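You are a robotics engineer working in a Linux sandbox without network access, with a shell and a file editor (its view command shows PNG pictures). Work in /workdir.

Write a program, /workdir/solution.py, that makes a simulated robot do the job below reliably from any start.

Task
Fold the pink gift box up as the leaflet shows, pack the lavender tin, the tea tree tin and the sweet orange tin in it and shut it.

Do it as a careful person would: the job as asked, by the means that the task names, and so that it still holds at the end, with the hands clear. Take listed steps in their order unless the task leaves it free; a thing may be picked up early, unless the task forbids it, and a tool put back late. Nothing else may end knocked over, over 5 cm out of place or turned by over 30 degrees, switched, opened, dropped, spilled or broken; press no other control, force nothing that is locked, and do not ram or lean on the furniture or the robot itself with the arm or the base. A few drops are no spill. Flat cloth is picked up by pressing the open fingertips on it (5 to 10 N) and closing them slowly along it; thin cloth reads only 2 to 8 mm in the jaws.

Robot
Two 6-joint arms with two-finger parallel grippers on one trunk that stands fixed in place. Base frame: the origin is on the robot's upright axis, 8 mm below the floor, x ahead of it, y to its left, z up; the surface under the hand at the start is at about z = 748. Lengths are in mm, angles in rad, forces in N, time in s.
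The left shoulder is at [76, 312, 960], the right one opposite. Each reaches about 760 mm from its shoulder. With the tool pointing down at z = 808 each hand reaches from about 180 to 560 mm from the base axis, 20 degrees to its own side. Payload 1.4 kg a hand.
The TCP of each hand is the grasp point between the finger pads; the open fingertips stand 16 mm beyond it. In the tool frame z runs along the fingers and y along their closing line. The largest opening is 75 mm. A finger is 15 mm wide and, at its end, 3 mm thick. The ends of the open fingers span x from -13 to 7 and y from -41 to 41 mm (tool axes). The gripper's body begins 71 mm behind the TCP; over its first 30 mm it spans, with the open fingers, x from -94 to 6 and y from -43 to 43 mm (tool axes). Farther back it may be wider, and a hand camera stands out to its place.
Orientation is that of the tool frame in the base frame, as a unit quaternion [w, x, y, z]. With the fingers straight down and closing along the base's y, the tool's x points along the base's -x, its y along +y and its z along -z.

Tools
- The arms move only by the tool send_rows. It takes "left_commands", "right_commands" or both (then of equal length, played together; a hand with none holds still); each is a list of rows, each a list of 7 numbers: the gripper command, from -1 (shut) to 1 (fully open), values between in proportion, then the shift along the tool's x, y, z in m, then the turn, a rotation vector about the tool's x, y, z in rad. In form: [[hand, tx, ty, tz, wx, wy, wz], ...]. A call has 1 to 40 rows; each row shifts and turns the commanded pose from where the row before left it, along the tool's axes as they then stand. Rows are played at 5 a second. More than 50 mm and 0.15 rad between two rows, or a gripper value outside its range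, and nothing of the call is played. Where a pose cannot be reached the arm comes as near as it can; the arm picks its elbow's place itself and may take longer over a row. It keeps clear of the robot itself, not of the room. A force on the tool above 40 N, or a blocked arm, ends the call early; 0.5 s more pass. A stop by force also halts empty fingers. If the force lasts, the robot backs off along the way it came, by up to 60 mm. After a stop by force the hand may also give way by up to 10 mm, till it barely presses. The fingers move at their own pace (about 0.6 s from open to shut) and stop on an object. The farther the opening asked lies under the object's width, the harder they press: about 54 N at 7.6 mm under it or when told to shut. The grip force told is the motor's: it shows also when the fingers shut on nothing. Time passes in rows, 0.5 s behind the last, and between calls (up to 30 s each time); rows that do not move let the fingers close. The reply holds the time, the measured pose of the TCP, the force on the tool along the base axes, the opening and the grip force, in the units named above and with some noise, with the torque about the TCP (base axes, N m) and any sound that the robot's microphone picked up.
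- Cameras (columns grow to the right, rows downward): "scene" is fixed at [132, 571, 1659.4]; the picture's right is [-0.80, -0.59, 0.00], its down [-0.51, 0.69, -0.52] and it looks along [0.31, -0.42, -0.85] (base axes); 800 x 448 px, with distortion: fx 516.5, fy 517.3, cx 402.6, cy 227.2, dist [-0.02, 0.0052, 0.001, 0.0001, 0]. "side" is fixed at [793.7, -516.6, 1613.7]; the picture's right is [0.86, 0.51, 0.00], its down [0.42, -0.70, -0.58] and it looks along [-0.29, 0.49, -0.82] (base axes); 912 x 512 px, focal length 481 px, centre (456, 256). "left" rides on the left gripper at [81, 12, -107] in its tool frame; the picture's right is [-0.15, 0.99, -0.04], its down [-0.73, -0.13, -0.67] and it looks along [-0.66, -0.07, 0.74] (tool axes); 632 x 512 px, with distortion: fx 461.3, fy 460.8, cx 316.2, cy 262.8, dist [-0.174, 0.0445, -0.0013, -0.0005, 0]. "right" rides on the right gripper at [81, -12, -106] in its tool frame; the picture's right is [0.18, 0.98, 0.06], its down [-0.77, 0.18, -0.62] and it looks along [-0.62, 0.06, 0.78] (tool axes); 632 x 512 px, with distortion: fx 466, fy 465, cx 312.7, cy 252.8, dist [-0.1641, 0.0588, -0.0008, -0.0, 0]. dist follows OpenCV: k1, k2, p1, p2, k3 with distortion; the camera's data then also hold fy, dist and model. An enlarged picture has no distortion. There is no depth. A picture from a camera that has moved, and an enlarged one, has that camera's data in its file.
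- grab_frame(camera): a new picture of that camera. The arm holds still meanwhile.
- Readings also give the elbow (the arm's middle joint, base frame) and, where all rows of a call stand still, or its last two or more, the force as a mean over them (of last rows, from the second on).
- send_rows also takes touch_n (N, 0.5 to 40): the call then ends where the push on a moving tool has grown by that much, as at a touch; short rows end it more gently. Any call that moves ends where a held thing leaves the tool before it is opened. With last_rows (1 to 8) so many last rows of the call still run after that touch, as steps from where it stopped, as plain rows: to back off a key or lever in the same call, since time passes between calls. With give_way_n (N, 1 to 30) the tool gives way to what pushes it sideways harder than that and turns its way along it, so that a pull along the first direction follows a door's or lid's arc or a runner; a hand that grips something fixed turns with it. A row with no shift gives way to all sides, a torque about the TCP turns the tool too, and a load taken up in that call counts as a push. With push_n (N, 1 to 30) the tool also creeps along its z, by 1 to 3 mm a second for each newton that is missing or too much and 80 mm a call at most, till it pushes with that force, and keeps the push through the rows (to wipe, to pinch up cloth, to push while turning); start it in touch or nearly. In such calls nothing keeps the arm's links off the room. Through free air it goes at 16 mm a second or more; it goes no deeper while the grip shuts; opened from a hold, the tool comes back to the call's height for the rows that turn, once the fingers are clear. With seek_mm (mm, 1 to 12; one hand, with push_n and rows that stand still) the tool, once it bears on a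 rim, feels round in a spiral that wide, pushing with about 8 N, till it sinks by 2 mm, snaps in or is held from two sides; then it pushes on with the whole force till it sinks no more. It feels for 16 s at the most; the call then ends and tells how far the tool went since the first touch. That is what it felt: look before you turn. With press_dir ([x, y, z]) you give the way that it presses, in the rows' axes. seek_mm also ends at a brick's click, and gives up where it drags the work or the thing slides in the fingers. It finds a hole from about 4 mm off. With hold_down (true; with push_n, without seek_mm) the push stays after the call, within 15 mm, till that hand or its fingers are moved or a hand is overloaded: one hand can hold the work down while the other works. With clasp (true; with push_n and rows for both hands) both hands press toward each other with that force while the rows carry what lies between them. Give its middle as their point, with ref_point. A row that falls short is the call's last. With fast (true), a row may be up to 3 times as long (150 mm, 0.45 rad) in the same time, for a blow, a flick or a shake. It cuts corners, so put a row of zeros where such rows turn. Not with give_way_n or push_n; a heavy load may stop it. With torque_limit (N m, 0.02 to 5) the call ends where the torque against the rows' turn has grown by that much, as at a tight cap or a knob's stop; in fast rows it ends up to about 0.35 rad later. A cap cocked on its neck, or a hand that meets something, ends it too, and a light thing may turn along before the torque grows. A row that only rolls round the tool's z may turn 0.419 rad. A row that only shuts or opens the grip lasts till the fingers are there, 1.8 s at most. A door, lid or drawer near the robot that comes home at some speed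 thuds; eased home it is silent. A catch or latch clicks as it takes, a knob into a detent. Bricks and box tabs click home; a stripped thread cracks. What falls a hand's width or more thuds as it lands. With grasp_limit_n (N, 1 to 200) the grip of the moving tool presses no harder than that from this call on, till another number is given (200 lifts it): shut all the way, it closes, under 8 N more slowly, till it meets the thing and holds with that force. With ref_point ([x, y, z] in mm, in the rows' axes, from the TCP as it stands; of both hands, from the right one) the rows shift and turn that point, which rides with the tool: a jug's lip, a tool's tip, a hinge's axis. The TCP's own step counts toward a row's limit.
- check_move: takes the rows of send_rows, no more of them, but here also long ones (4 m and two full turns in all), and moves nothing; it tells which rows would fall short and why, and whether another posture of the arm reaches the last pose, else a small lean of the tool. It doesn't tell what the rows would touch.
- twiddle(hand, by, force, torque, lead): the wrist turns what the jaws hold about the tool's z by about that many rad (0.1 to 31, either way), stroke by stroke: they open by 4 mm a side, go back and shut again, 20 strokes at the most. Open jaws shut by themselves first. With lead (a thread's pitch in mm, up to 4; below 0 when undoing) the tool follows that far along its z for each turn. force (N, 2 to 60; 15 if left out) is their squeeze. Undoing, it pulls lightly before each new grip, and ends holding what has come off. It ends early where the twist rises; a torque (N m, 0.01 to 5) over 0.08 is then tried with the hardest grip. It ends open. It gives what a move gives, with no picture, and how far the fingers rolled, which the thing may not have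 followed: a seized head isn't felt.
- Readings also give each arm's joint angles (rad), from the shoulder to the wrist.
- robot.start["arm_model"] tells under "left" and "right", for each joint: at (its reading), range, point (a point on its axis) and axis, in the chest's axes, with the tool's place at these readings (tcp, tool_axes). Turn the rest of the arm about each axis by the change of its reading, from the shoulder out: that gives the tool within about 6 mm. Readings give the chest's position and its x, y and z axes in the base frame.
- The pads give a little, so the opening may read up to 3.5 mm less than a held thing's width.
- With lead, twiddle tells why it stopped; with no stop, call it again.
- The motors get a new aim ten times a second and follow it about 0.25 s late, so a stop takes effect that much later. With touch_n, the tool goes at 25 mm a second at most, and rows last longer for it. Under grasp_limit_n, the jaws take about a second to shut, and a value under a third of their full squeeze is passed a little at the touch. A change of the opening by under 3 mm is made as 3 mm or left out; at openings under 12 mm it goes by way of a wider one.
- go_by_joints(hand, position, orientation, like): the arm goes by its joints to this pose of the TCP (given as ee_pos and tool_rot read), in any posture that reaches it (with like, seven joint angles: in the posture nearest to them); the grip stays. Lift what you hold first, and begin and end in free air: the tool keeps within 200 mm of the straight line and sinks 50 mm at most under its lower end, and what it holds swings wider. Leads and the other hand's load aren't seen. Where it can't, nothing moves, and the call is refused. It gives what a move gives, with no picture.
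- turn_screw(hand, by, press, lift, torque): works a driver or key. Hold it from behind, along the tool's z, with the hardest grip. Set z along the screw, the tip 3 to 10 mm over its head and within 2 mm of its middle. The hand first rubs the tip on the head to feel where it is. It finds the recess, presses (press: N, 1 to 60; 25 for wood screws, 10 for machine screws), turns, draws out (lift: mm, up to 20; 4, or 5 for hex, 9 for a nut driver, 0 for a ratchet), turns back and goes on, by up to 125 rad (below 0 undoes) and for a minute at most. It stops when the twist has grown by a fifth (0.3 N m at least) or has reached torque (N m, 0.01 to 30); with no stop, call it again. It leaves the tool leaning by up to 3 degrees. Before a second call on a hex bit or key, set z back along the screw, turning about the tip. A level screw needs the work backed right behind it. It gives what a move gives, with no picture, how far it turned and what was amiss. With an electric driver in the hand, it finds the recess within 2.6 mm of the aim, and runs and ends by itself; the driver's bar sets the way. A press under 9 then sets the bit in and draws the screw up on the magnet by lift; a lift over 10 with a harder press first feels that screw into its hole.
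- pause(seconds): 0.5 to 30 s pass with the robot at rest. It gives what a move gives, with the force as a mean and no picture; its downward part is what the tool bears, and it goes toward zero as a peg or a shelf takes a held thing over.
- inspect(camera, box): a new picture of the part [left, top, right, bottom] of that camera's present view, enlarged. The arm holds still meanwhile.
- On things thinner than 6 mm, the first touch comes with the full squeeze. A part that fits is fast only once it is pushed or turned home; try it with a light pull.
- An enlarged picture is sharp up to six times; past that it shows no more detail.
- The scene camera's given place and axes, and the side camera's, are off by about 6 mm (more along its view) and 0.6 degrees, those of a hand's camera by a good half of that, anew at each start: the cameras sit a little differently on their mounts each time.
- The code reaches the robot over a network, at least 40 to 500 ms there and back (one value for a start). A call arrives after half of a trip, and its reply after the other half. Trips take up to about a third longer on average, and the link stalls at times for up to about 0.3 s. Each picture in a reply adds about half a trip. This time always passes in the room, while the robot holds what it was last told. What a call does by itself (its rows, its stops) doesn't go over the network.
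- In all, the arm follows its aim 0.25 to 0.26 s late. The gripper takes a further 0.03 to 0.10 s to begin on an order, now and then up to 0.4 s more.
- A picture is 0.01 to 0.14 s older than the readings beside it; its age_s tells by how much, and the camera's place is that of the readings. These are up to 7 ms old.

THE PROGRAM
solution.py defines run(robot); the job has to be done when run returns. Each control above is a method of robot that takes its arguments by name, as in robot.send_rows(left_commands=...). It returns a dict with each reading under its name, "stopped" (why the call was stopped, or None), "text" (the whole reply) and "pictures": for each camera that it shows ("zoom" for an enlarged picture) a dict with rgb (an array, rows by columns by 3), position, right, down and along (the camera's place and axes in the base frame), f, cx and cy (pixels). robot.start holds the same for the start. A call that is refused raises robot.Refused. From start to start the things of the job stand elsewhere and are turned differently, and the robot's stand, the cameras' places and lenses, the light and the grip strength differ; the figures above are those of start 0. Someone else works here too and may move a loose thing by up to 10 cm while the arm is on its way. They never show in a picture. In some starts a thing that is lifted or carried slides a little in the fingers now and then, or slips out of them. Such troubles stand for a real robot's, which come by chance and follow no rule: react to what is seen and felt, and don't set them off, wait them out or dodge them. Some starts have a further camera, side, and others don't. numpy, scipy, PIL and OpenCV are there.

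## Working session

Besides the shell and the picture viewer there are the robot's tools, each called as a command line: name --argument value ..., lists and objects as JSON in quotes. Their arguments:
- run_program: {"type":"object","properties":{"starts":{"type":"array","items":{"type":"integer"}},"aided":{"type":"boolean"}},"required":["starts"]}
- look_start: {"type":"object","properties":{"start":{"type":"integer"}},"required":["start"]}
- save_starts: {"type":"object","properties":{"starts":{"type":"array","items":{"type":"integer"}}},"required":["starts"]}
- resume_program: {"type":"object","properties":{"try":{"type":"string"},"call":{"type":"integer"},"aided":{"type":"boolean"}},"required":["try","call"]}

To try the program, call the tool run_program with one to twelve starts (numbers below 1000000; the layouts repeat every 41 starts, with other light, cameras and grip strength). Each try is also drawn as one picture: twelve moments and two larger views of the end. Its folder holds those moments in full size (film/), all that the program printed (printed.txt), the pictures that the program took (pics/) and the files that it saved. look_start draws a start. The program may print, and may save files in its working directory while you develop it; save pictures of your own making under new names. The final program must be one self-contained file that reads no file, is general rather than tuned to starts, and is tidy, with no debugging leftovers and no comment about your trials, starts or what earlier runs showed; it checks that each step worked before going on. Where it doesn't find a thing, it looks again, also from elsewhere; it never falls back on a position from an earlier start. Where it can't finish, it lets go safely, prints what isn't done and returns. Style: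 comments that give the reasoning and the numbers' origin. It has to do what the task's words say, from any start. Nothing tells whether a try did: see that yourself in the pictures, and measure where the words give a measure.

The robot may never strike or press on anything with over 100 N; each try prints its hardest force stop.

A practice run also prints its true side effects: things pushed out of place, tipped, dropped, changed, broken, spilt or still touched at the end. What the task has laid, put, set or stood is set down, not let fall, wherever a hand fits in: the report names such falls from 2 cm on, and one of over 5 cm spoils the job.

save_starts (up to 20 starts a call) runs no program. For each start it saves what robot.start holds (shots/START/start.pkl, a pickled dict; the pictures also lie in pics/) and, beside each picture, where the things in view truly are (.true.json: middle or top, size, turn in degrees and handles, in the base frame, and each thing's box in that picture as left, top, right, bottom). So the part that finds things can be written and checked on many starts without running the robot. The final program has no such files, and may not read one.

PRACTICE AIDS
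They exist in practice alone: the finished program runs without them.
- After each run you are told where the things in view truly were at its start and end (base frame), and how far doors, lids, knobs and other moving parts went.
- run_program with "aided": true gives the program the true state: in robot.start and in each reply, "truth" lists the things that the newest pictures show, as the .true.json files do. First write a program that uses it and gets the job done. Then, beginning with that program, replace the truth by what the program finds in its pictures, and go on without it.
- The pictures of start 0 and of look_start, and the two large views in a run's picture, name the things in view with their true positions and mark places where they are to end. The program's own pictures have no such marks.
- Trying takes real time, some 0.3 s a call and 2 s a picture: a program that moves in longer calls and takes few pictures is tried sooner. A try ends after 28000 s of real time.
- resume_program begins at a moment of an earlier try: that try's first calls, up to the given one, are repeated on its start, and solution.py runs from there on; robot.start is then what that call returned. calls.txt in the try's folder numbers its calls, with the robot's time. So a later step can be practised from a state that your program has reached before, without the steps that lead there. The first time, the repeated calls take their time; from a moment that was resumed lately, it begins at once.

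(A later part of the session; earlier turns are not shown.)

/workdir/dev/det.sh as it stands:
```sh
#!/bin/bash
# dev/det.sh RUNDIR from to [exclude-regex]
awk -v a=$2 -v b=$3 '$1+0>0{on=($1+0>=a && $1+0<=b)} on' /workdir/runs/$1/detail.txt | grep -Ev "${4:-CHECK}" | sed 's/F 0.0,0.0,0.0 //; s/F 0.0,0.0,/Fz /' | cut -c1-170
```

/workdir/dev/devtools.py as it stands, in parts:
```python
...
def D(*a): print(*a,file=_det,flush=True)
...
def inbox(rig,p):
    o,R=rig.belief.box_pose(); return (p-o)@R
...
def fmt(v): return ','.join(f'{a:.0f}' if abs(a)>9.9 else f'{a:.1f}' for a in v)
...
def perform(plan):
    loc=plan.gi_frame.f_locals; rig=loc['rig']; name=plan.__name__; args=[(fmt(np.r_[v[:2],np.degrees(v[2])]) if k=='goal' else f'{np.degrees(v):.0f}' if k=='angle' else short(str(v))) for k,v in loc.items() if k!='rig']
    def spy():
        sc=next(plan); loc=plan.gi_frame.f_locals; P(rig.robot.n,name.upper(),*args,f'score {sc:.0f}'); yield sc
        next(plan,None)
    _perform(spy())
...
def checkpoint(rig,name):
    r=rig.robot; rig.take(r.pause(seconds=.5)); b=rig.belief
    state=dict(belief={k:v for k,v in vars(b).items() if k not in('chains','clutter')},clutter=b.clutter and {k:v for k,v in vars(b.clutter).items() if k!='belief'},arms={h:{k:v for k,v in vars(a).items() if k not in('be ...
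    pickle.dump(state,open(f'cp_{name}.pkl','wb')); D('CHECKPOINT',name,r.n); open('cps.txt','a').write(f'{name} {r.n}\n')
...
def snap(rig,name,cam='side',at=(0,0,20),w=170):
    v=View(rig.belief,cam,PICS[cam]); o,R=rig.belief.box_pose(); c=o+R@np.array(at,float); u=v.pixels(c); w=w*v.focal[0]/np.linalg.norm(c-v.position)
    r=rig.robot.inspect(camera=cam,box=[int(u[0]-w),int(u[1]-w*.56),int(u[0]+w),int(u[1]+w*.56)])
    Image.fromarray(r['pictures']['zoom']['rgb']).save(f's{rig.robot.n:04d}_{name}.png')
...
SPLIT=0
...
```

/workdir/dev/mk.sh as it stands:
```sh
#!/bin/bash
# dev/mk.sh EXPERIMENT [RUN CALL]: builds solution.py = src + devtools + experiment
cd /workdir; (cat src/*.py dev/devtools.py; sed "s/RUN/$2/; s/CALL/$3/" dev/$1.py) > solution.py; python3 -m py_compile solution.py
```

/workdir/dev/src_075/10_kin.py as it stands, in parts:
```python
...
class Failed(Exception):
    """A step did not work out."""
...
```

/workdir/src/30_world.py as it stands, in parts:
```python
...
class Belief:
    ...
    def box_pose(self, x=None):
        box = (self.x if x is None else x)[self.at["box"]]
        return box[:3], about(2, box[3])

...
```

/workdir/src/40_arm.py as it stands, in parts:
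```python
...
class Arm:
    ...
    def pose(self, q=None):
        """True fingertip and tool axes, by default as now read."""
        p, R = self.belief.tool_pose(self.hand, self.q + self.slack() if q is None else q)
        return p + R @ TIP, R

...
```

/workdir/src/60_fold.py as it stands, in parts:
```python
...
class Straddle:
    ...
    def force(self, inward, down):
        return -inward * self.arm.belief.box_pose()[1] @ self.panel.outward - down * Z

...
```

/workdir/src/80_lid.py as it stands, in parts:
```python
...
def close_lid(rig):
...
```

```bash
cd /workdir && cat src/60_fold.py src/75_carry.py
```

```text
# ---------------------------------------------------------------------------
# Folding a panel up from the table with one hand
#
# The card springs back to 0.58 of a fold's angle beyond the first 15 degrees. A panel that is
# to stand upright by itself therefore has to be folded right over and pressed flat.
# ---------------------------------------------------------------------------

PRESS = 24.0            # N; with a friction of 0.5, finger and table then each bear 12 N sideways
LEVEL = rad(-2)         # the lean at which one open finger is on the card, the other on the table
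LEAN = rad(40)          # leaning farther, the inner fingertip digs into the card


def sprung(angle):
    return 0.64 * (angle - rad(12))


class Straddle:
    """Hand poses with one finger on either side of a crease that lies on the table.

    Places are complex numbers: outward from the crease, and up. A positive lean tips the hand
    inward, `pitch` tips it along the crease, and `roll` is the side that its camera is on.
    """

    def __init__(self, arm, name, along, roll, pitch=0.0):
        self.arm, self.name, self.panel = arm, name, PANELS[name]
        self.origin = self.panel.pivot + along * np.abs(self.panel.axis)
        self.upright = rot(self.panel.outward * pitch) @ frame(-Z, roll * self.panel.axis)
        self.outer = self.upright[:, 1] @ self.panel.outward    # the outer finger's side in the tool
        outline = self.panel.outline.astype(np.float32)
        self.depth = max(depth for depth in np.arange(38, 51, 0.25) if cv2.pointPolygonTest(
            outline, tuple((self.origin + depth * self.panel.outward)[:2]), False) >= 0)

    def edge(self, angles=None):
        R, t = panel_poses({**self.arm.belief.angles(), **(angles or {})})[self.name]
        edge = R @ (self.origin + self.depth * self.panel.outward) + t - self.origin
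        return edge @ self.panel.outward + 1j * edge[2]

    def force(self, inward, down):
        return -inward * self.arm.belief.box_pose()[1] @ self.panel.outward - down * Z

    def pose(self, place, lean, aside=0.0):
        """The middle between the fingertips lies `aside` from the place, towards the outer one."""
        origin, turn = self.arm.belief.box_pose()
        axes = turn @ rot(self.panel.axis * lean) @ self.upright
        point = self.origin + place.real * self.panel.outward + place.imag * Z
        corner = 7 * np.clip(5 * self.upright[2, 0], -1, 1)     # a pitched finger touches with this
        return origin + turn @ point + axes @ [-corner, self.outer * aside, 0], axes

    def heeled(self, lean, opening):
        """The pose with the inner fingertip on its spot."""
        return self.pose(SKIN * 1j - self.heel, lean, opening / 2)

    def stroke(self, leans):
        """Poses that turn about the inner fingertip while the outer pad carries the edge."""
        edge = self.edge()
        heel = self.heel = min(FULL_OPENING - 5 - edge.real, self.depth - 2.5)
        poses = [self.heeled(LEVEL, FULL_OPENING)]
        for lean in leans:
            crease = heel * np.exp(-1j * (lean - LEVEL))
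            span = crease.real + np.sqrt(max(self.depth ** 2 - (edge.imag - crease.imag) ** 2, 0))
            poses.append(self.heeled(lean, span))
        return poses

    def room(self):
        """Room for prying, to the robot's own limits and to the card that already stands."""
        tips, axes = map(np.array, zip(*self.stroke([LEAN / 2, LEAN]) + [self.heeled(LEAN, 15)]))
        belief = self.arm.belief
        card = belief.card([name for name in NAMES if name not in carried(self.name)])
        card = card[card[:, 2] > belief.table() + 12]
        room = leeway(self.arm, tips, axes, -PRESS * Z, [FULL_OPENING] * 3 + [15])[0].min()
        if len(card):
            room = min([room] + [2 * hand_gap(card, *self.heeled(lean, opening), opening) for lean, opening
                                 in ((LEVEL, FULL_OPENING), (LEAN, FULL_OPENING), (LEAN, 20))])
        return room


def pry(rig, hand, angle):
    """Raise a panel's edge: no finger fits under flat card, so friction has to lift it.

    The inner finger presses the neighbouring panel down, the outer one squeezes the cut edge,
    and the hand tips inward.
    """
    arm = hand.arm
    tip, axes = hand.stroke([])[0]
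    sink(rig, arm, tip + 12 * Z, axes)
    land(rig, arm, tip, axes)
    miss = arm.pose()[0] - tip
    poses = [(tip + miss, axes) for tip, axes in hand.stroke(np.linspace(LEVEL, LEAN, 9))[1:]]
    arm.bearing = -28 * hand.outer          # leaves an eighth of the push on the outer finger
    rig.move(arm, [arm.goal] * 3, np.outer([0.5, 0.75, 1], -PRESS * Z))
    arm.grip = min(hand.heel * np.sin(angle) / np.sin(angle - LEAN + LEVEL), 38)
    rig.move(arm, arm.line(poses[:1] * 4), hand.force(6.5, PRESS), grasp_limit_n=13)
    arm.bearing = -42 * hand.outer          # beyond the inner finger, to lift with the outer one
    rig.move(arm, arm.line(poses[1:], 10), hand.force(6.5, PRESS - 2))
    rig.wait(5)                             # a crease takes its set within seconds
    S(rig, "dwell")  # DEV
    # Open and come upright about the inner fingertip, which would drag the card if it moved.
    openings = np.r_[np.linspace(arm.opening, FULL_OPENING, 5)[1:], [FULL_OPENING] * 5]
    leans = np.r_[[LEAN] * 3, np.linspace(LEAN, rad(8), 6)]
    miss = arm.pose()[0] - hand.heeled(LEAN, arm.opening)[0]
    tips, axes = zip(*map(hand.heeled, leans, openings))
    arm.bearing = -33 * hand.outer
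    rig.move(arm, arm.joints(tips + miss, axes)[0], np.outer([15] + [10] * 6 + [5, 0], -Z), openings)
    arm.bearing = 0.0


# Where along each crease its panel has a straight edge to squeeze.
PRY_SPOTS = {"side": (0, -20, 20), "inner": (20, -20), "wing": (180, 172, 190), "flap": (0, -30, 30)}


def raise_panel(rig, name, angle):
    """One stroke towards folding a panel over to that angle; from flat it gets to about 60 degrees."""
    belief = rig.belief
    hands = [Straddle(*choice) for choice in itertools.product(
        rig.arms.values(), [name], PRY_SPOTS[name.strip("+-")], (1, -1), rad([0, -10, 10]))]
    scores = [worth(hand.room()) - 30 * abs(hand.upright[2, 0])
              - 0.08 * np.linalg.norm(np.abs(hand.origin) - np.abs(hands[0].origin)) for hand in hands]
    yield max(scores)
    hand = hands[np.argmax(scores)]
    park(rig, rig.other(hand.arm))
    come_over(rig, hand.arm, *hand.stroke([])[0], FULL_OPENING)
    glance(rig, hand.arm)
    belief.doubt(carried(name), 20)
    belief.doubt(["front", "top"] if name == "inner" else [], 3)
    pry(rig, hand, angle)
    belief.expect(name, min(sprung(angle), 2.5 * belief.angles()[name] + rad(25)), 25)
    belief.nudged(5.0)
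    rise(rig, hand.arm)


def grid(xs, ys):
    """Spots on the inner face of the flat blank."""
    return np.array([[x, y, SKIN] for x in xs for y in ys], float)


def carry_way(hand, goal):
    """The way of a hand that holds a standing wall by its top and slides the box to (x, y, yaw)."""
    belief = hand.arm.belief
    angle, origin = belief.angles()[hand.name], belief.box_pose()[0]
    middle = (INNER_Y - TOP_Y) / 2 if hand.name == "front" else 0.0
    tip, axes = hand.pose(30 * np.exp(1j * angle) - middle, angle - np.pi / 2)
    shift, turn = np.r_[goal[:2] - origin[:2], 0], wrap(goal[2] - belief.x[belief.at["box"][3]])
    shares = np.linspace(0, 1, 5 + int((np.linalg.norm(shift) + 200 * abs(turn)) / 8))
    poses = [(origin + share * shift + about(2, share * turn) @ (tip - origin), about(2, share * turn) @ axes)
             for share in shares ** 2 * (3 - 2 * shares)]
    return Way(hand.arm, poses, np.zeros(3), 12 * (1 + axes[2, 2]), 30.0)


def handles(belief):
    """The walls that stand well enough to move the box by."""
    return (["front"] * int(front_stands(belief))
            + [name for name in ("side+", "side-") if belief.angles()[name] > rad(55)])


def carry(rig, goal):
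    belief = rig.belief
    hands = [Straddle(*choice) for choice in itertools.product(
        rig.arms.values(), handles(belief), (-20, 20), (1, -1), rad([-30, -15, 0, 15, 30]))]

    def score(hand):
        way, held = carry_way(hand, goal), carried("front") if hand.name == "front" else [hand.name]
        card = belief.card([name for name in NAMES if name not in held])
        return (worth(min(way.room()[0].min(), 2 * hand_gap(card, way.tips[0], way.axes[0], way.opening)))
                - way.price + 2 * len(held))

    scores = [score(hand) for hand in hands]
    yield max(scores)
    hand = hands[np.argmax(scores)]
    arm, way = hand.arm, carry_way(hand, goal)
    park(rig, rig.other(arm))
    come_over(rig, arm, way.tips[0], way.axes[0], way.opening)
    glance(rig, arm)
    way = carry_way(hand, goal)
    sink(rig, arm, way.tips[0], way.axes[0])
    shut(rig, arm, 18)
    belief.doubt([hand.name], 2)
    if hand.name == "front" and not rig.clicked:
        belief.outcomes = [{}, SPRUNG]
    rig.move(arm, arm.joints(way.tips + 2 * Z, way.axes)[0])
    belief.put(goal)
    belief.nudged(6.0)
    rig.move(arm, [arm.goal], None, way.opening)
    rise(rig, arm)


def drag(rig, goal):
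    """Slide the flat blank, without turning it, by a fingertip on its centre of mass."""
    belief = rig.belief
    shift = np.r_[(goal - belief.place())[:2], 0]
    spots = belief.on_panel("floor", [0, 45, SKIN]) + np.linspace(0, 1, 20)[:, None] * shift
    ways = [Way(arm, [(spot + standing(axes), axes) for spot in spots], 2 * unit(shift) - 6 * Z, 12 * (1 + axes[2, 2]))
            for arm in rig.arms.values() for axes in ORIENTATIONS[::5]]
    scores = [worth(way.room()[0].min()) - way.price for way in ways]
    yield max(scores)
    way = ways[np.argmax(scores)]
    park(rig, rig.other(way.arm))
    hold(rig, way.arm, [0, 45, SKIN], way.axes[0], 6)
    rig.move(way.arm, way.arm.joints(way.tips, way.axes)[0], way.forces)
    belief.put(goal)
    belief.nudged(20.0)
    let_go(rig, way.arm)


# ---------------------------------------------------------------------------
# Where to work on the box. Each step is a generator: it plans, yields a score for the room
# that its plan has, and acts only when it is run on.
# ---------------------------------------------------------------------------

HOME = np.array([385, -135, rad(178)])      # here both arms reach most of the blank
GOOD = 14.0                                 # a score beyond this is not worth moving the box for


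def apart(places, place):
    """A distance between places (x, y, yaw) of the box."""
    step = places - place
    return np.linalg.norm([step[..., 0], 0.5 * step[..., 1], 200 * wrap(step[..., 2])], axis=0)


def open_places(belief):
    """Places that the box can be slid to in a straight line, where it lies well on the table."""
    here, clutter, (origin, turn) = belief.place(), belief.clutter, belief.box_pose()
    yaws = here[2] + (wrap(HOME[2] + rad(np.arange(-32, 33, 4)) - here[2]) if handles(belief) else np.zeros(1))
    places = np.array(list(itertools.product(range(335, 490, 10), range(-345, 130, 15), yaws)))

    def moved(points, places):
        return points @ about(2, -places[:, 2]) + np.c_[places[:, :2], np.full(len(places), origin[2])][:, None]

    def support(places):
        feet = grid((-90, 90), (-WALL_Y, WALL_Y if "back" in belief.folded() else 170))
        return (moved(feet, places) @ clutter.inward).min(1) - clutter.edge

    def gap(places):
        return clutter.gap(moved((belief.card()[::3] - origin) @ turn, places)).min(1)

    places = places[support(places) > min(5, support(here[None])[0])]
    for share, least in ((1, 12), (0.7, 3), (0.4, 3)):
        places = places[gap(here + share * (places - here)) >= min(least, gap(here[None])[0] + 12 * share - 7)]
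    return places


def best_place(rig, step):
    """Climb from the open place nearest home to one where the step has room; None: stay."""
    belief = rig.belief
    here, places, tried = belief.place(), open_places(belief), []

    def merit(place):
        belief.put(place)
        score = next(step())
        belief.put(here)
        return min(score, GOOD) - apart(place, HOME) / 20

    staying = merit(here) + (2.5 if handles(belief) else GOOD + apart(here, HOME) / 20)
    for _ in range(25):
        best, centre = max(tried, key=lambda entry: entry[0], default=(staying, HOME))
        places = places[GOOD - apart(places, HOME) / 20 > max(best, staying) + 0.5]
        if not len(places):
            break
        place = places[np.argmin(apart(places, centre) + 0.2 * apart(places, HOME))]
        tried.append((merit(place), place))
        places = places[apart(places, place) > np.clip(0.3 * (GOOD - tried[-1][0]), 14, 30)]
    best, centre = max(tried, key=lambda entry: entry[0], default=(staying, None))
    return centre if best > staying else None


def perform(plan):
    if next(plan) < -60:
        raise Failed("the hands have no room for that")
    next(plan, None)


def make_room(rig, step):
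    """Move the box to where the step goes best, in stages if no one hand reaches all the way."""
    belief, goal = rig.belief, None if next(step()) > GOOD - 3 else best_place(rig, step)
    move = carry if handles(belief) else drag
    for _ in range(3):
        here = belief.place()
        if goal is None or apart(here, goal) < 12:
            return
        stages = [here + share * (goal - here) * [1, 1, move is carry] for share in (1, 0.7, 0.4)]
        perform(move(rig, max(stages, key=lambda stage: min(next(move(rig, stage)), 3))))
        observe(rig)
```

```bash
cd /workdir && ls runs/072_start3 | head -30; cut -c1-200 runs/072_start3/log.txt | head -50; ls runs/090_start4/film | head -20
```

```text
calls.txt
cp_half.pkl
cp_pressed.pkl
film
film.png
log.txt
moves.pkl
pics
printed.txt
s0830_half.png
s0854_tucked.png
s0867_pressed.png
s0876_end.png
s0878_end.png
solution.py
views.pkl
PLAN 34 right #42 room 65 price 0 z 0.0,-0.6,-0.8 x 1.0,0.0,0.0 hold 0.0,-58,50 z 0.1,0.8,-0.6 0.2s
795 swing_to l -0.4,-57,177 err -0.4,1.1,-0.6 F 0.0,0.0,0.0 box=[363, -123, 751],173,t0 front=90 top=79 inner=100 back=43 lid=1 flap=70 s+=90 s-=89 fe+=90 fe-=90 be+=88 be-=86 w+=85 w-=89
  glance left 86 -0.1,-0.1,-0.2
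  glance right 83 -0.0,0.0,-0.0
811 follow r -0.6,166,95 err -0.6,-3.6,1.5 F -0.0,-1.4,0.1 lid=2
813 follow r -0.0,111,104 err -0.0,-2.9,1.3 F -0.0,-2.3,-0.6 back=80 lid=4
815 follow r 1.5,76,77 err 1.5,0.1,-1.6 F -0.0,-2.7,-2.1 back=91 lid=16 be+=90 be-=90
817 follow r 0.2,56,64 err 0.1,2.2,-2.1 F -0.0,-1.8,-3.4 back=90 lid=41
819 follow r 0.4,50,58 err 0.3,3.2,-3.9 F 0.0,-1.4,-3.6 lid=50 w+=88
821 close_lid l 3.5,-55,55 err 0.7,0.4,0.9 F 0.0,0.0,0.0 lid=51
823 close_lid l 3.4,-89,64 err 0.6,1.5,-1.9 F 0.0,0.0,0.0 
825 follow_both r 0.1,50,59 err 0.1,4.0,-2.6 F 0.0,0.0,-3.4 lid=54
54.19289720243176 [  0.2 -42.2  32.2] 53.21278936322083
827 follow_both r -0.0,50,58 err -0.1,4.3,-1.8 F 0.0,0.0,-3.3 lid=57
57.64445335434248 [ -0.1 -44.2  29.7] 53.07650318937866
829 close_lid r -0.0,49,59 err -0.1,3.6,-1.0 F 0.0,0.0,-3.3 open 52.4 0.7 
CHECKPOINT half 831
833 close_lid l 1.9,-55,107 err -1.6,-0.8,-0.4 F 0.0,0.0,0.0 
835 follow_both l 1.1,-52,99 err -2.0,0.5,-0.7 F -0.0,1.0,-0.6 
837 follow_both l 1.2,-49,93 err -1.0,2.3,-0.5 F 0.0,3.8,-1.4 box=[363, -122, 751],173,t0 lid=58 flap=85
839 follow_both l 0.9,-47,91 err -0.4,2.2,2.1 F -0.0,5.0,-1.2 flap=93
841 follow_both l -2.4,-42,88 err -2.6,3.5,4.0 F 0.0,5.9,-1.2 back=86 lid=65 flap=98 be+=89 be-=89
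843 follow_both l -3.8,-41,87 err -3.1,1.9,7.0 F -0.0,6.5,-0.9 back=85 lid=66 flap=103
845 follow_both l -2.9,-40,82 err -1.8,4.4,6.8 F 0.0,6.5,-0.6 lid=68 flap=110
847 follow_both l -2.7,-42,71 err -0.7,5.8,7.1 F 0.0,6.6,0.1 back=88 lid=66 flap=118 be+=90 be-=90
849 follow_both l -2.9,-43,66 err 0.0,6.5,7.4 F -0.0,6.5,0.7 back=90 lid=68 flap=126
851 follow_both l 0.3,-51,59 err 2.5,2.7,0.5 F -0.0,3.1,0.3 back=86 lid=79 flap=94 be+=89 be-=89
853 follow_both l 3.7,-66,59 err 1.6,0.5,-0.7 F 0.0,0.0,0.0 box=[363, -123, 751],173,t0 lid=82 flap=93 w-=88
858 swing_to l 112,-505,231 err -0.3,0.5,0.7 F 0.0,0.0,0.0 box=[363, -124, 751],173,t0
860 follow r -1.6,38,51 err -1.7,-3.5,-1.4 F 0.0,0.0,-11 open 52.4 0.1 back=87 lid=90 flap=90
862 follow r -1.4,37,48 err -1.5,-4.0,-0.5 F 0.0,0.0,-11 open 52.4 0.0 back=88 lid=96 flap=84 s-=90 be-=90
864  r -1.4,37,49 err -1.5,-4.2,-0.3 F 0.0,0.0,-14 open 52.4 0.2 
866  r -1.3,37,49 err -1.4,-4.5,0.2 F 0.0,0.0,-20 open 52.4 0.0 
CHECKPOINT pressed 868
871 let_go r 0.2,41,49 err 0.1,-0.7,0.2 F 0.0,0.0,0.0 open 52.4 0.1 be-=89
876 979s ==  box=[363, -124, 751],173,t0 front=90 top=79 inner=100 back=88 lid=96 flap=84 s+=90 s-=90 fe+=90 fe-=90 be+=89 be-=89 w+=88 w-=88
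878 1010s == end box=[363, -124, 751],173,t0 front=90 top=79 inner=100 back=88 lid=96 flap=84 s+=90 s-=90 fe+=90 fe-=90 be+=89 be-=89 w+=88 w-=88
00_1084s.png
01_1141s.png
02_1269s.png
03_1339s.png
04_1411s.png
05_1565s.png
06_1649s.png
07_1829s.png
08_1926s.png
09_2029s.png
10_2252s.png
11_2278s.png
```

```bash
cd /workdir && grep -n "def close_lid" -A48 runs/072_start3/solution.py | tail -32 | cut -c1-170; tail -22 runs/072_start3/solution.py | cut -c1-200; grep -n "obs" runs/090_start4/log.txt | tail -2
```

```text
1441-    follow(rig, way, counter=1.0)
1442-    rig.move(holder, [holder.goal] * 3, np.outer([0.6, 0.25, 0], holder.force))
1443-    tip, outward = holder.pose(holder.goal)[0], -belief.box_pose()[1] @ Y
1444-    rig.travel(holder, holder.line([(tip + 6 * Z + 5 * outward, axes), (tip + 12 * Z + 35 * outward, axes)]))
1445-    hand = LidHand(arm)
1446-    for share in (0.6, 0.9):
1447-        follow_both(rig, hand.way(hand.angle() + np.linspace(0, share * (rad(59) - hand.angle()), 3), 0.7 * LID_MOMENT))
1448-        P(np.degrees(hand.angle()), hand.lever(), hand.span())  # DEV
1449-    rig.move(arm, [arm.goal], None, hand.span())
1450-    snap(rig, 'half', at=(0, 0, 60)); checkpoint(rig, 'half')  # DEV
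1451-    lid = hand.angle()
1452-    rig.travel(holder, holder.line([(tuck_way(holder, spot[0], axes, [(lid, flap - 0.25, 0)]).tips[0], axes)]))
1453-    stages = ([(lid, angle, np.interp(angle, [flap - 0.05, flap + 0.05, rad(104)], [0, 3, 6.5]))
1454-               for angle in np.linspace(flap - 0.1, rad(108), 10)]
1455-              + [(angle, rad(108), 6.5) for angle in np.linspace(lid, rad(73), 7)]
1456-              + [(rad(74), rad(100), 3), (rad(75), rad(92), 0), (rad(76), rad(60), 0)])
1457-    lids, _, pushes = np.transpose(stages)
1458-    ways = tuck_way(holder, spot[0], axes, stages), hand.way(lids, np.interp(lids, rad([68, 73]), [0.8, 2]) * LID_MOMENT, pushes)
1459-    for i in range(0, len(stages), 2):
1460-        follow_both(rig, *[way[i:i + 2] for way in ways])
1461-    snap(rig, 'tucked', at=(0, 0, 60))  # DEV
1462-    park(rig, holder)
1463-    follow(rig, hand.way(np.linspace(hand.angle(), rad(93), 12), 2.5 * LID_MOMENT), counter=0)
1464-    return arm
1465-
1466-
1467-# ---- dev only ----
1468-import pickle, time, traceback, sys
1469-from PIL import Image
1470-np.set_printoptions(precision=1,suppress=True,linewidth=220)
1471-_out=open('log.txt','w')
1472-def P(*a): print(*a,file=_out,flush=True)
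    v=rig.view(arm.hand); sync(rig); p=arm.pose()[0]; n=fit_box(v); P('  glance',arm.hand,int(n),fmt(arm.pose()[0]-p)); return n
_plan_pair=plan_pair
def plan_pair(rig,ways,*a):
    t=time.time(); sc,*r=_plan_pair(rig,ways,*a); w=ways[r[0]]; B=rig.belief.box_pose()[1]
    P(f'PLAN {sc:.0f} {w.arm.hand} #{r[0]} room {w.room()[0].min():.0f} price {w.price:.0f} z',fmt(w.axes[-1][:,2]@B),'x',fmt(w.axes[-1][:,0]@B),'hold',fmt(r[1]),'z',fmt(r[2][:,2]@B),f'{time.time()-t:
SPLIT=0
_follow=follow
def follow(rig,way,**kw):
    if not SPLIT: return _follow(rig,way,**kw)
    for i in range(0,len(way.tips),SPLIT): _follow(rig,way[i:i+SPLIT],**kw)
def rebase(rig):
    rig.take(rig.robot.pause(seconds=.5))
    for a in rig.arms.values(): rig.anchor(a); a.grip=min(a.opening,75)
RESUME='/workdir/runs/070_start3/cp_raised.pkl'
def experiment(rig):
    global SPLIT
    b=rig.belief; arm=rig.right
    SPLIT=6
    arm=close_lid(rig)
    for f in (14,20): rig.move(arm,[arm.goal]*2,-f*Z)
    snap(rig,'pressed'); checkpoint(rig,'pressed'); rig.take(rig.robot.pause(seconds=5)); park(rig,rig.left)
    let_go(rig,arm); park(rig,arm); snap(rig,'end'); S(rig,'');rig.take(rig.robot.pause(seconds=30)); snap(rig,'end')
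41:  1256 2164s obs[6] at 403,-47,177 e(5,-6,-4,0) top=90/85 inner=90/94 back=40
43:  1287 2213s obs[6] at 403,-48,177 e(6,-6,-4,0)
```

```bash
cd /workdir && cat >> dev/devtools.py <<'EOF'
_follow_both=follow_both
def follow_both(rig,*ways):
    if not SPLIT: return _follow_both(rig,*ways)
    for i in range(0,len(ways[0].tips),SPLIT):
        _follow_both(rig,*[w[i:i+SPLIT] for w in ways]); B=rig.belief.box_pose()[1]
        for w in ways[1:]: a=w.arm; D('    ',a.hand[0],fmt(inbox(rig,a.pose()[0])),'err',fmt((a.pose()[0]-a.pose(a.goal)[0])@B),'F',fmt(a.force@B))
EOF
cat > dev/e35.py <<'EOF'
RESUME='/workdir/runs/RUN/cp_CALL.pkl'
def experiment(rig):
    global SPLIT,follow_both
    _fb=follow_both
    def follow_both(rig,*ways):
        global SPLIT
        if len(ways)>1: snap(rig,'half',at=(0,0,60)); checkpoint(rig,'half'); SPLIT=2
        _fb(rig,*ways); SPLIT=0
        if len(ways)>1: snap(rig,'tucked',at=(0,0,60)); raise Failed('stop')
    perform(close_lid(rig))
EOF
dev/mk.sh e35 090_start4 1291
```

```text
(no output)
```

resume_program --try "090_start4" --call 1291 --aided true

```text
start 4: the program ran to its end; ended at 2283 s after 55 calls; force stops 0; side effects: gift box lid is still touched; gift box roll is still touched; gift box flap is still touched; picture: runs/091_start4/film.png
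truly, at the start (base frame, mm): pink gift box middle [441.0, 113.0, 746.0], turned -155.0 degrees; lavender tin middle [506.0, 437.0, 758.0], turned -20.0 degrees; pink gift box inside top [442.0, 112.0, 747.0], turned -155.0 degrees; tea tree tin middle [351.0, 356.0, 758.0], turned -77.0 degrees; sweet orange tin middle [410.0, 424.0, 758.0], turned -13.0 degrees; pink gift box right side middle [332.0, 61.0, 746.0], turned to 0.0 degrees (shut 90.0, open 0.0); pink gift box right front ear middle [295.0, 140.0, 746.0], turned to -0.0 degrees (shut 90.0, open 0.0); tin tray middle [417.0, 399.0, 750.0], turned -63.0 degrees; pink gift box right back ear middle [369.0, -15.0, 746.0], turned to 0.0 degrees (shut 90.0, open 0.0); pink gift box inner wall middle [381.0, 240.0, 746.0], turned to -0.0 degrees (shut 90.0, open 0.0); pink gift box wall top middle [392.0, 215.0, 746.0], turned to -0.0 degrees (shut 90.0, open 0.0); pink gift box right lid wing middle [415.0, -86.0, 746.0], turned to 0.0 degrees (shut 90.0, open 0.0); pink gift box front wall middle [404.0, 191.0, 746.0], turned to -0.0 degrees (shut 90.0, open 0.0); pink gift box back wall middle [478.0, 36.0, 746.0], turned to -0.0 degrees (shut 90.0, open 0.0); pink gift box left front ear middle [512.0, 244.0, 746.0], turned to -0.0 degrees (shut 90.0, open 0.0); pink gift box lid middle [513.0, -37.0, 746.0], turned to -0.0 degrees (shut 90.0, open 0.0)
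truly, at the end (base frame, mm): pink gift box middle [400.0, -13.0, 746.0], turned -180.0 degrees; lavender tin middle [449.0, -20.0, 756.0], turned 10.0 degrees; pink gift box inside top [400.0, -15.0, 747.0], turned -180.0 degrees; tea tree tin middle [340.0, -18.0, 756.0], turned 13.0 degrees; sweet orange tin middle [396.0, -15.0, 756.0], turned 30.0 degrees; pink gift box wall top middle [400.0, 45.0, 794.0], turned to 84.8 degrees (shut 90.0, open 0.0); pink gift box lid flap middle [400.0, 22.0, 831.0], turned to 105.5 degrees (shut 90.0, open 0.0); pink gift box inner wall middle [400.0, 41.0, 771.0], turned to 94.3 degrees (shut 90.0, open 0.0); pink gift box front wall middle [400.0, 48.0, 770.0], turned to 89.4 degrees (shut 90.0, open 0.0); pink gift box lid middle [400.0, -32.0, 822.0], turned to 66.5 degrees (shut 90.0, open 0.0); pink gift box back wall middle [400.0, -78.0, 770.0], turned to 83.3 degrees (shut 90.0, open 0.0); pink gift box right front ear middle [333.0, 45.0, 770.0], turned to 89.6 degrees (shut 90.0, open 0.0); pink gift box right back ear middle [331.0, -72.0, 770.0], turned to 89.2 degrees (shut 90.0, open 0.0); pink gift box left back ear middle [470.0, -72.0, 770.0], turned to 89.2 degrees (shut 90.0, open 0.0); pink gift box right lid wing middle [308.0, -21.0, 808.0], turned to 89.9 degrees (shut 90.0, open 0.0); pink gift box left lid wing middle [491.0, -20.0, 808.0], turned to 92.4 degrees (shut 90.0, open 0.0)
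truly, parts that move: pink gift box right side turns from 90 (shut) to 0 (open) degrees: 0 at the start, 0 to 90 on the way, 89.9 at the end; pink gift box right front ear turns from 90 (shut) to 0 (open) degrees: -0 at the start, -0 to 90.1 on the way, 89.6 at the end; pink gift box right back ear turns from 90 (shut) to 0 (open) degrees: 0 at the start, 0 to 90.1 on the way, 89.2 at the end; pink gift box inner wall turns from 90 (shut) to 0 (open) degrees: -0 at the start, -0 to 98.8 on the way, 94.3 at the end; pink gift box wall top turns from 90 (shut) to 0 (open) degrees: -0 at the start, -0 to 91.5 on the way, 84.8 at the end; pink gift box right lid wing turns from 90 (shut) to 0 (open) degrees: 0 at the start, 0 to 155.7 on the way, 89.9 at the end; pink gift box front wall turns from 90 (shut) to 0 (open) degrees: -0 at the start, -0 to 90.5 on the way, 89.4 at the end; pink gift box back wall turns from 90 (shut) to 0 (open) degrees: -0 at the start, -0.5 to 90.5 on the way, 83.3 at the end
```

```bash
cd /workdir; dev/det.sh 091_start4 1308 1400 "CHECK|File|\^\^|Traceback" | head -40; ls runs/091_start4/*.png; python3 -c "
from PIL import Image
import glob
f=sorted(glob.glob('runs/091_start4/s1*.png')); ims=[Image.open(a) for a in f]; w,h=ims[0].size; o=Image.new('RGB',(w,h*len(ims)))
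for i,m in enumerate(ims): o.paste(m,(0,h*i))
o.save('/tmp/a.png')"
```

```text
1309 sink r -1.6,219,62 err -1.6,1.6,-1.1 |2| 
1311 follow r -1.6,52,56 err -1.6,5.1,-6.3 F -0.0,-1.4,-3.6 |4| box=[397, -41, 746],178,t0 back=90 lid=51 be+=90 be-=90
1313 close_lid l -0.8,-54,56 err -0.2,1.2,0.4 |1| box=[397, -40, 746],178,t0 front=89
1315 close_lid l 1.4,-90,69 err 1.9,0.4,1.0 |3| 
1317 follow_both r -1.8,51,56 err -1.7,5.0,-5.8 Fz -3.6 |2| lid=54
1319 follow_both r -1.8,51,56 err -1.6,5.4,-4.7 Fz -3.5 |2| lid=55
1321 close_lid r -1.9,50,58 err -1.7,4.2,-2.5 Fz -3.5 |3| open 51.0 0.1 lid=54
1323 close_lid l 0.8,-54,111 err -0.3,-0.9,-0.2 |1| 
1327 follow_both l -0.4,-51,104 err -0.8,0.3,0.4 F 0.0,1.0,-0.6 |1| flap=72
     r -1.9,50,58 err -1.7,3.8,-2.4 F -0.0,-1.1,-5.1
1329 follow_both l -0.2,-49,97 err 0.4,1.0,-0.4 F -0.0,3.7,-1.6 |4| box=[397, -39, 746],178,t0 lid=56 flap=85
     r -2.0,48,58 err -1.7,2.0,-2.6 F 0.0,-3.7,-5.1
1331 follow_both l -0.2,-46,94 err 1.4,2.1,2.4 F -0.0,5.0,-1.3 |7| flap=99
     r -2.1,48,58 err -1.8,2.0,-2.8 F -0.0,-4.8,-5.1
1333 follow_both l -1.2,-44,87 err 1.2,1.7,0.6 F 0.0,5.9,-1.3 |6| flap=113
     r -1.8,48,58 err -1.5,2.2,-3.1 F -0.0,-5.9,-5.1
1335 follow_both l 0.3,-40,79 err 3.6,3.2,-2.0 F 0.0,6.5,-1.0 |5| flap=125
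     r -1.6,48,58 err -1.3,2.0,-3.1 F 0.0,-6.5,-5.1
1337 follow_both l 1.5,-38,75 err 4.9,7.0,-0.3 F -0.0,6.5,-0.7 |3| box=[399, -25, 746],179,t0 lid=47 flap=132
     r -3.9,38,62 err -3.6,-7.4,2.2 F 0.0,-6.5,-4.9
1339 follow_both l 0.8,-39,68 err 3.8,9.1,3.5 F -0.0,6.6,-0.0 |4| box=[400, -21, 746],179,t0 lid=51 flap=138
     r -3.8,34,62 err -3.5,-11,2.9 F 0.0,-6.5,-4.7
1341 follow_both l 1.5,-41,61 err 4.1,8.1,2.4 F 0.0,6.5,0.6 |2| box=[400, -18, 746],179,t0 lid=56 flap=141
     r -3.9,29,61 err -3.6,-15,3.7 F 0.0,-6.5,-7.3
1343 follow_both l 0.0,-46,60 err 2.9,8.4,0.6 F -0.0,3.1,0.3 |2| box=[400, -13, 746],180,t0 lid=58 flap=145
     r -5.6,25,62 err -5.3,-19,4.8 F 0.0,-3.0,-11
1345 follow_both l 1.5,-67,56 err 2.3,-0.5,-3.7 |3| back=83 lid=66 flap=106 be+=89 be-=89
     r -6.0,31,62 err -5.7,-12,5.8 Fz -11
EXC Failed('stop') ['perform:2491', 'perform:1927', 'spy:2490', 'close_lid:2261', 'follow_both:2550']
    try: experiment(rig)
    perform(close_lid(rig))
    _perform(spy())
    next(plan, None)
    next(plan,None)
    follow_both(rig, tuck_way(holder, spot[0], axes, stages),
                hand.way(lids, np.interp(lids, rad([68, 73]), [0.8, 2]) * LID_MOMENT, pushes))
    if len(ways)>1: snap(rig,'tucked',at=(0,0,60)); raise Failed('stop')
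<run_path>.Failed: stop

END 1346 at 401,-46,177 e(1,-33,-4,-3) front=89 top=90/85 inner=90/94 back=40/83 lid=2/66 flap=69/106^145 s+=90 s-=90 fe+=90 fe-=90 be+=90 be-=89 w+=90 w-=91/93
runs/091_start4/film.png
runs/091_start4/s1324_half.png
runs/091_start4/s1346_tucked.png
```

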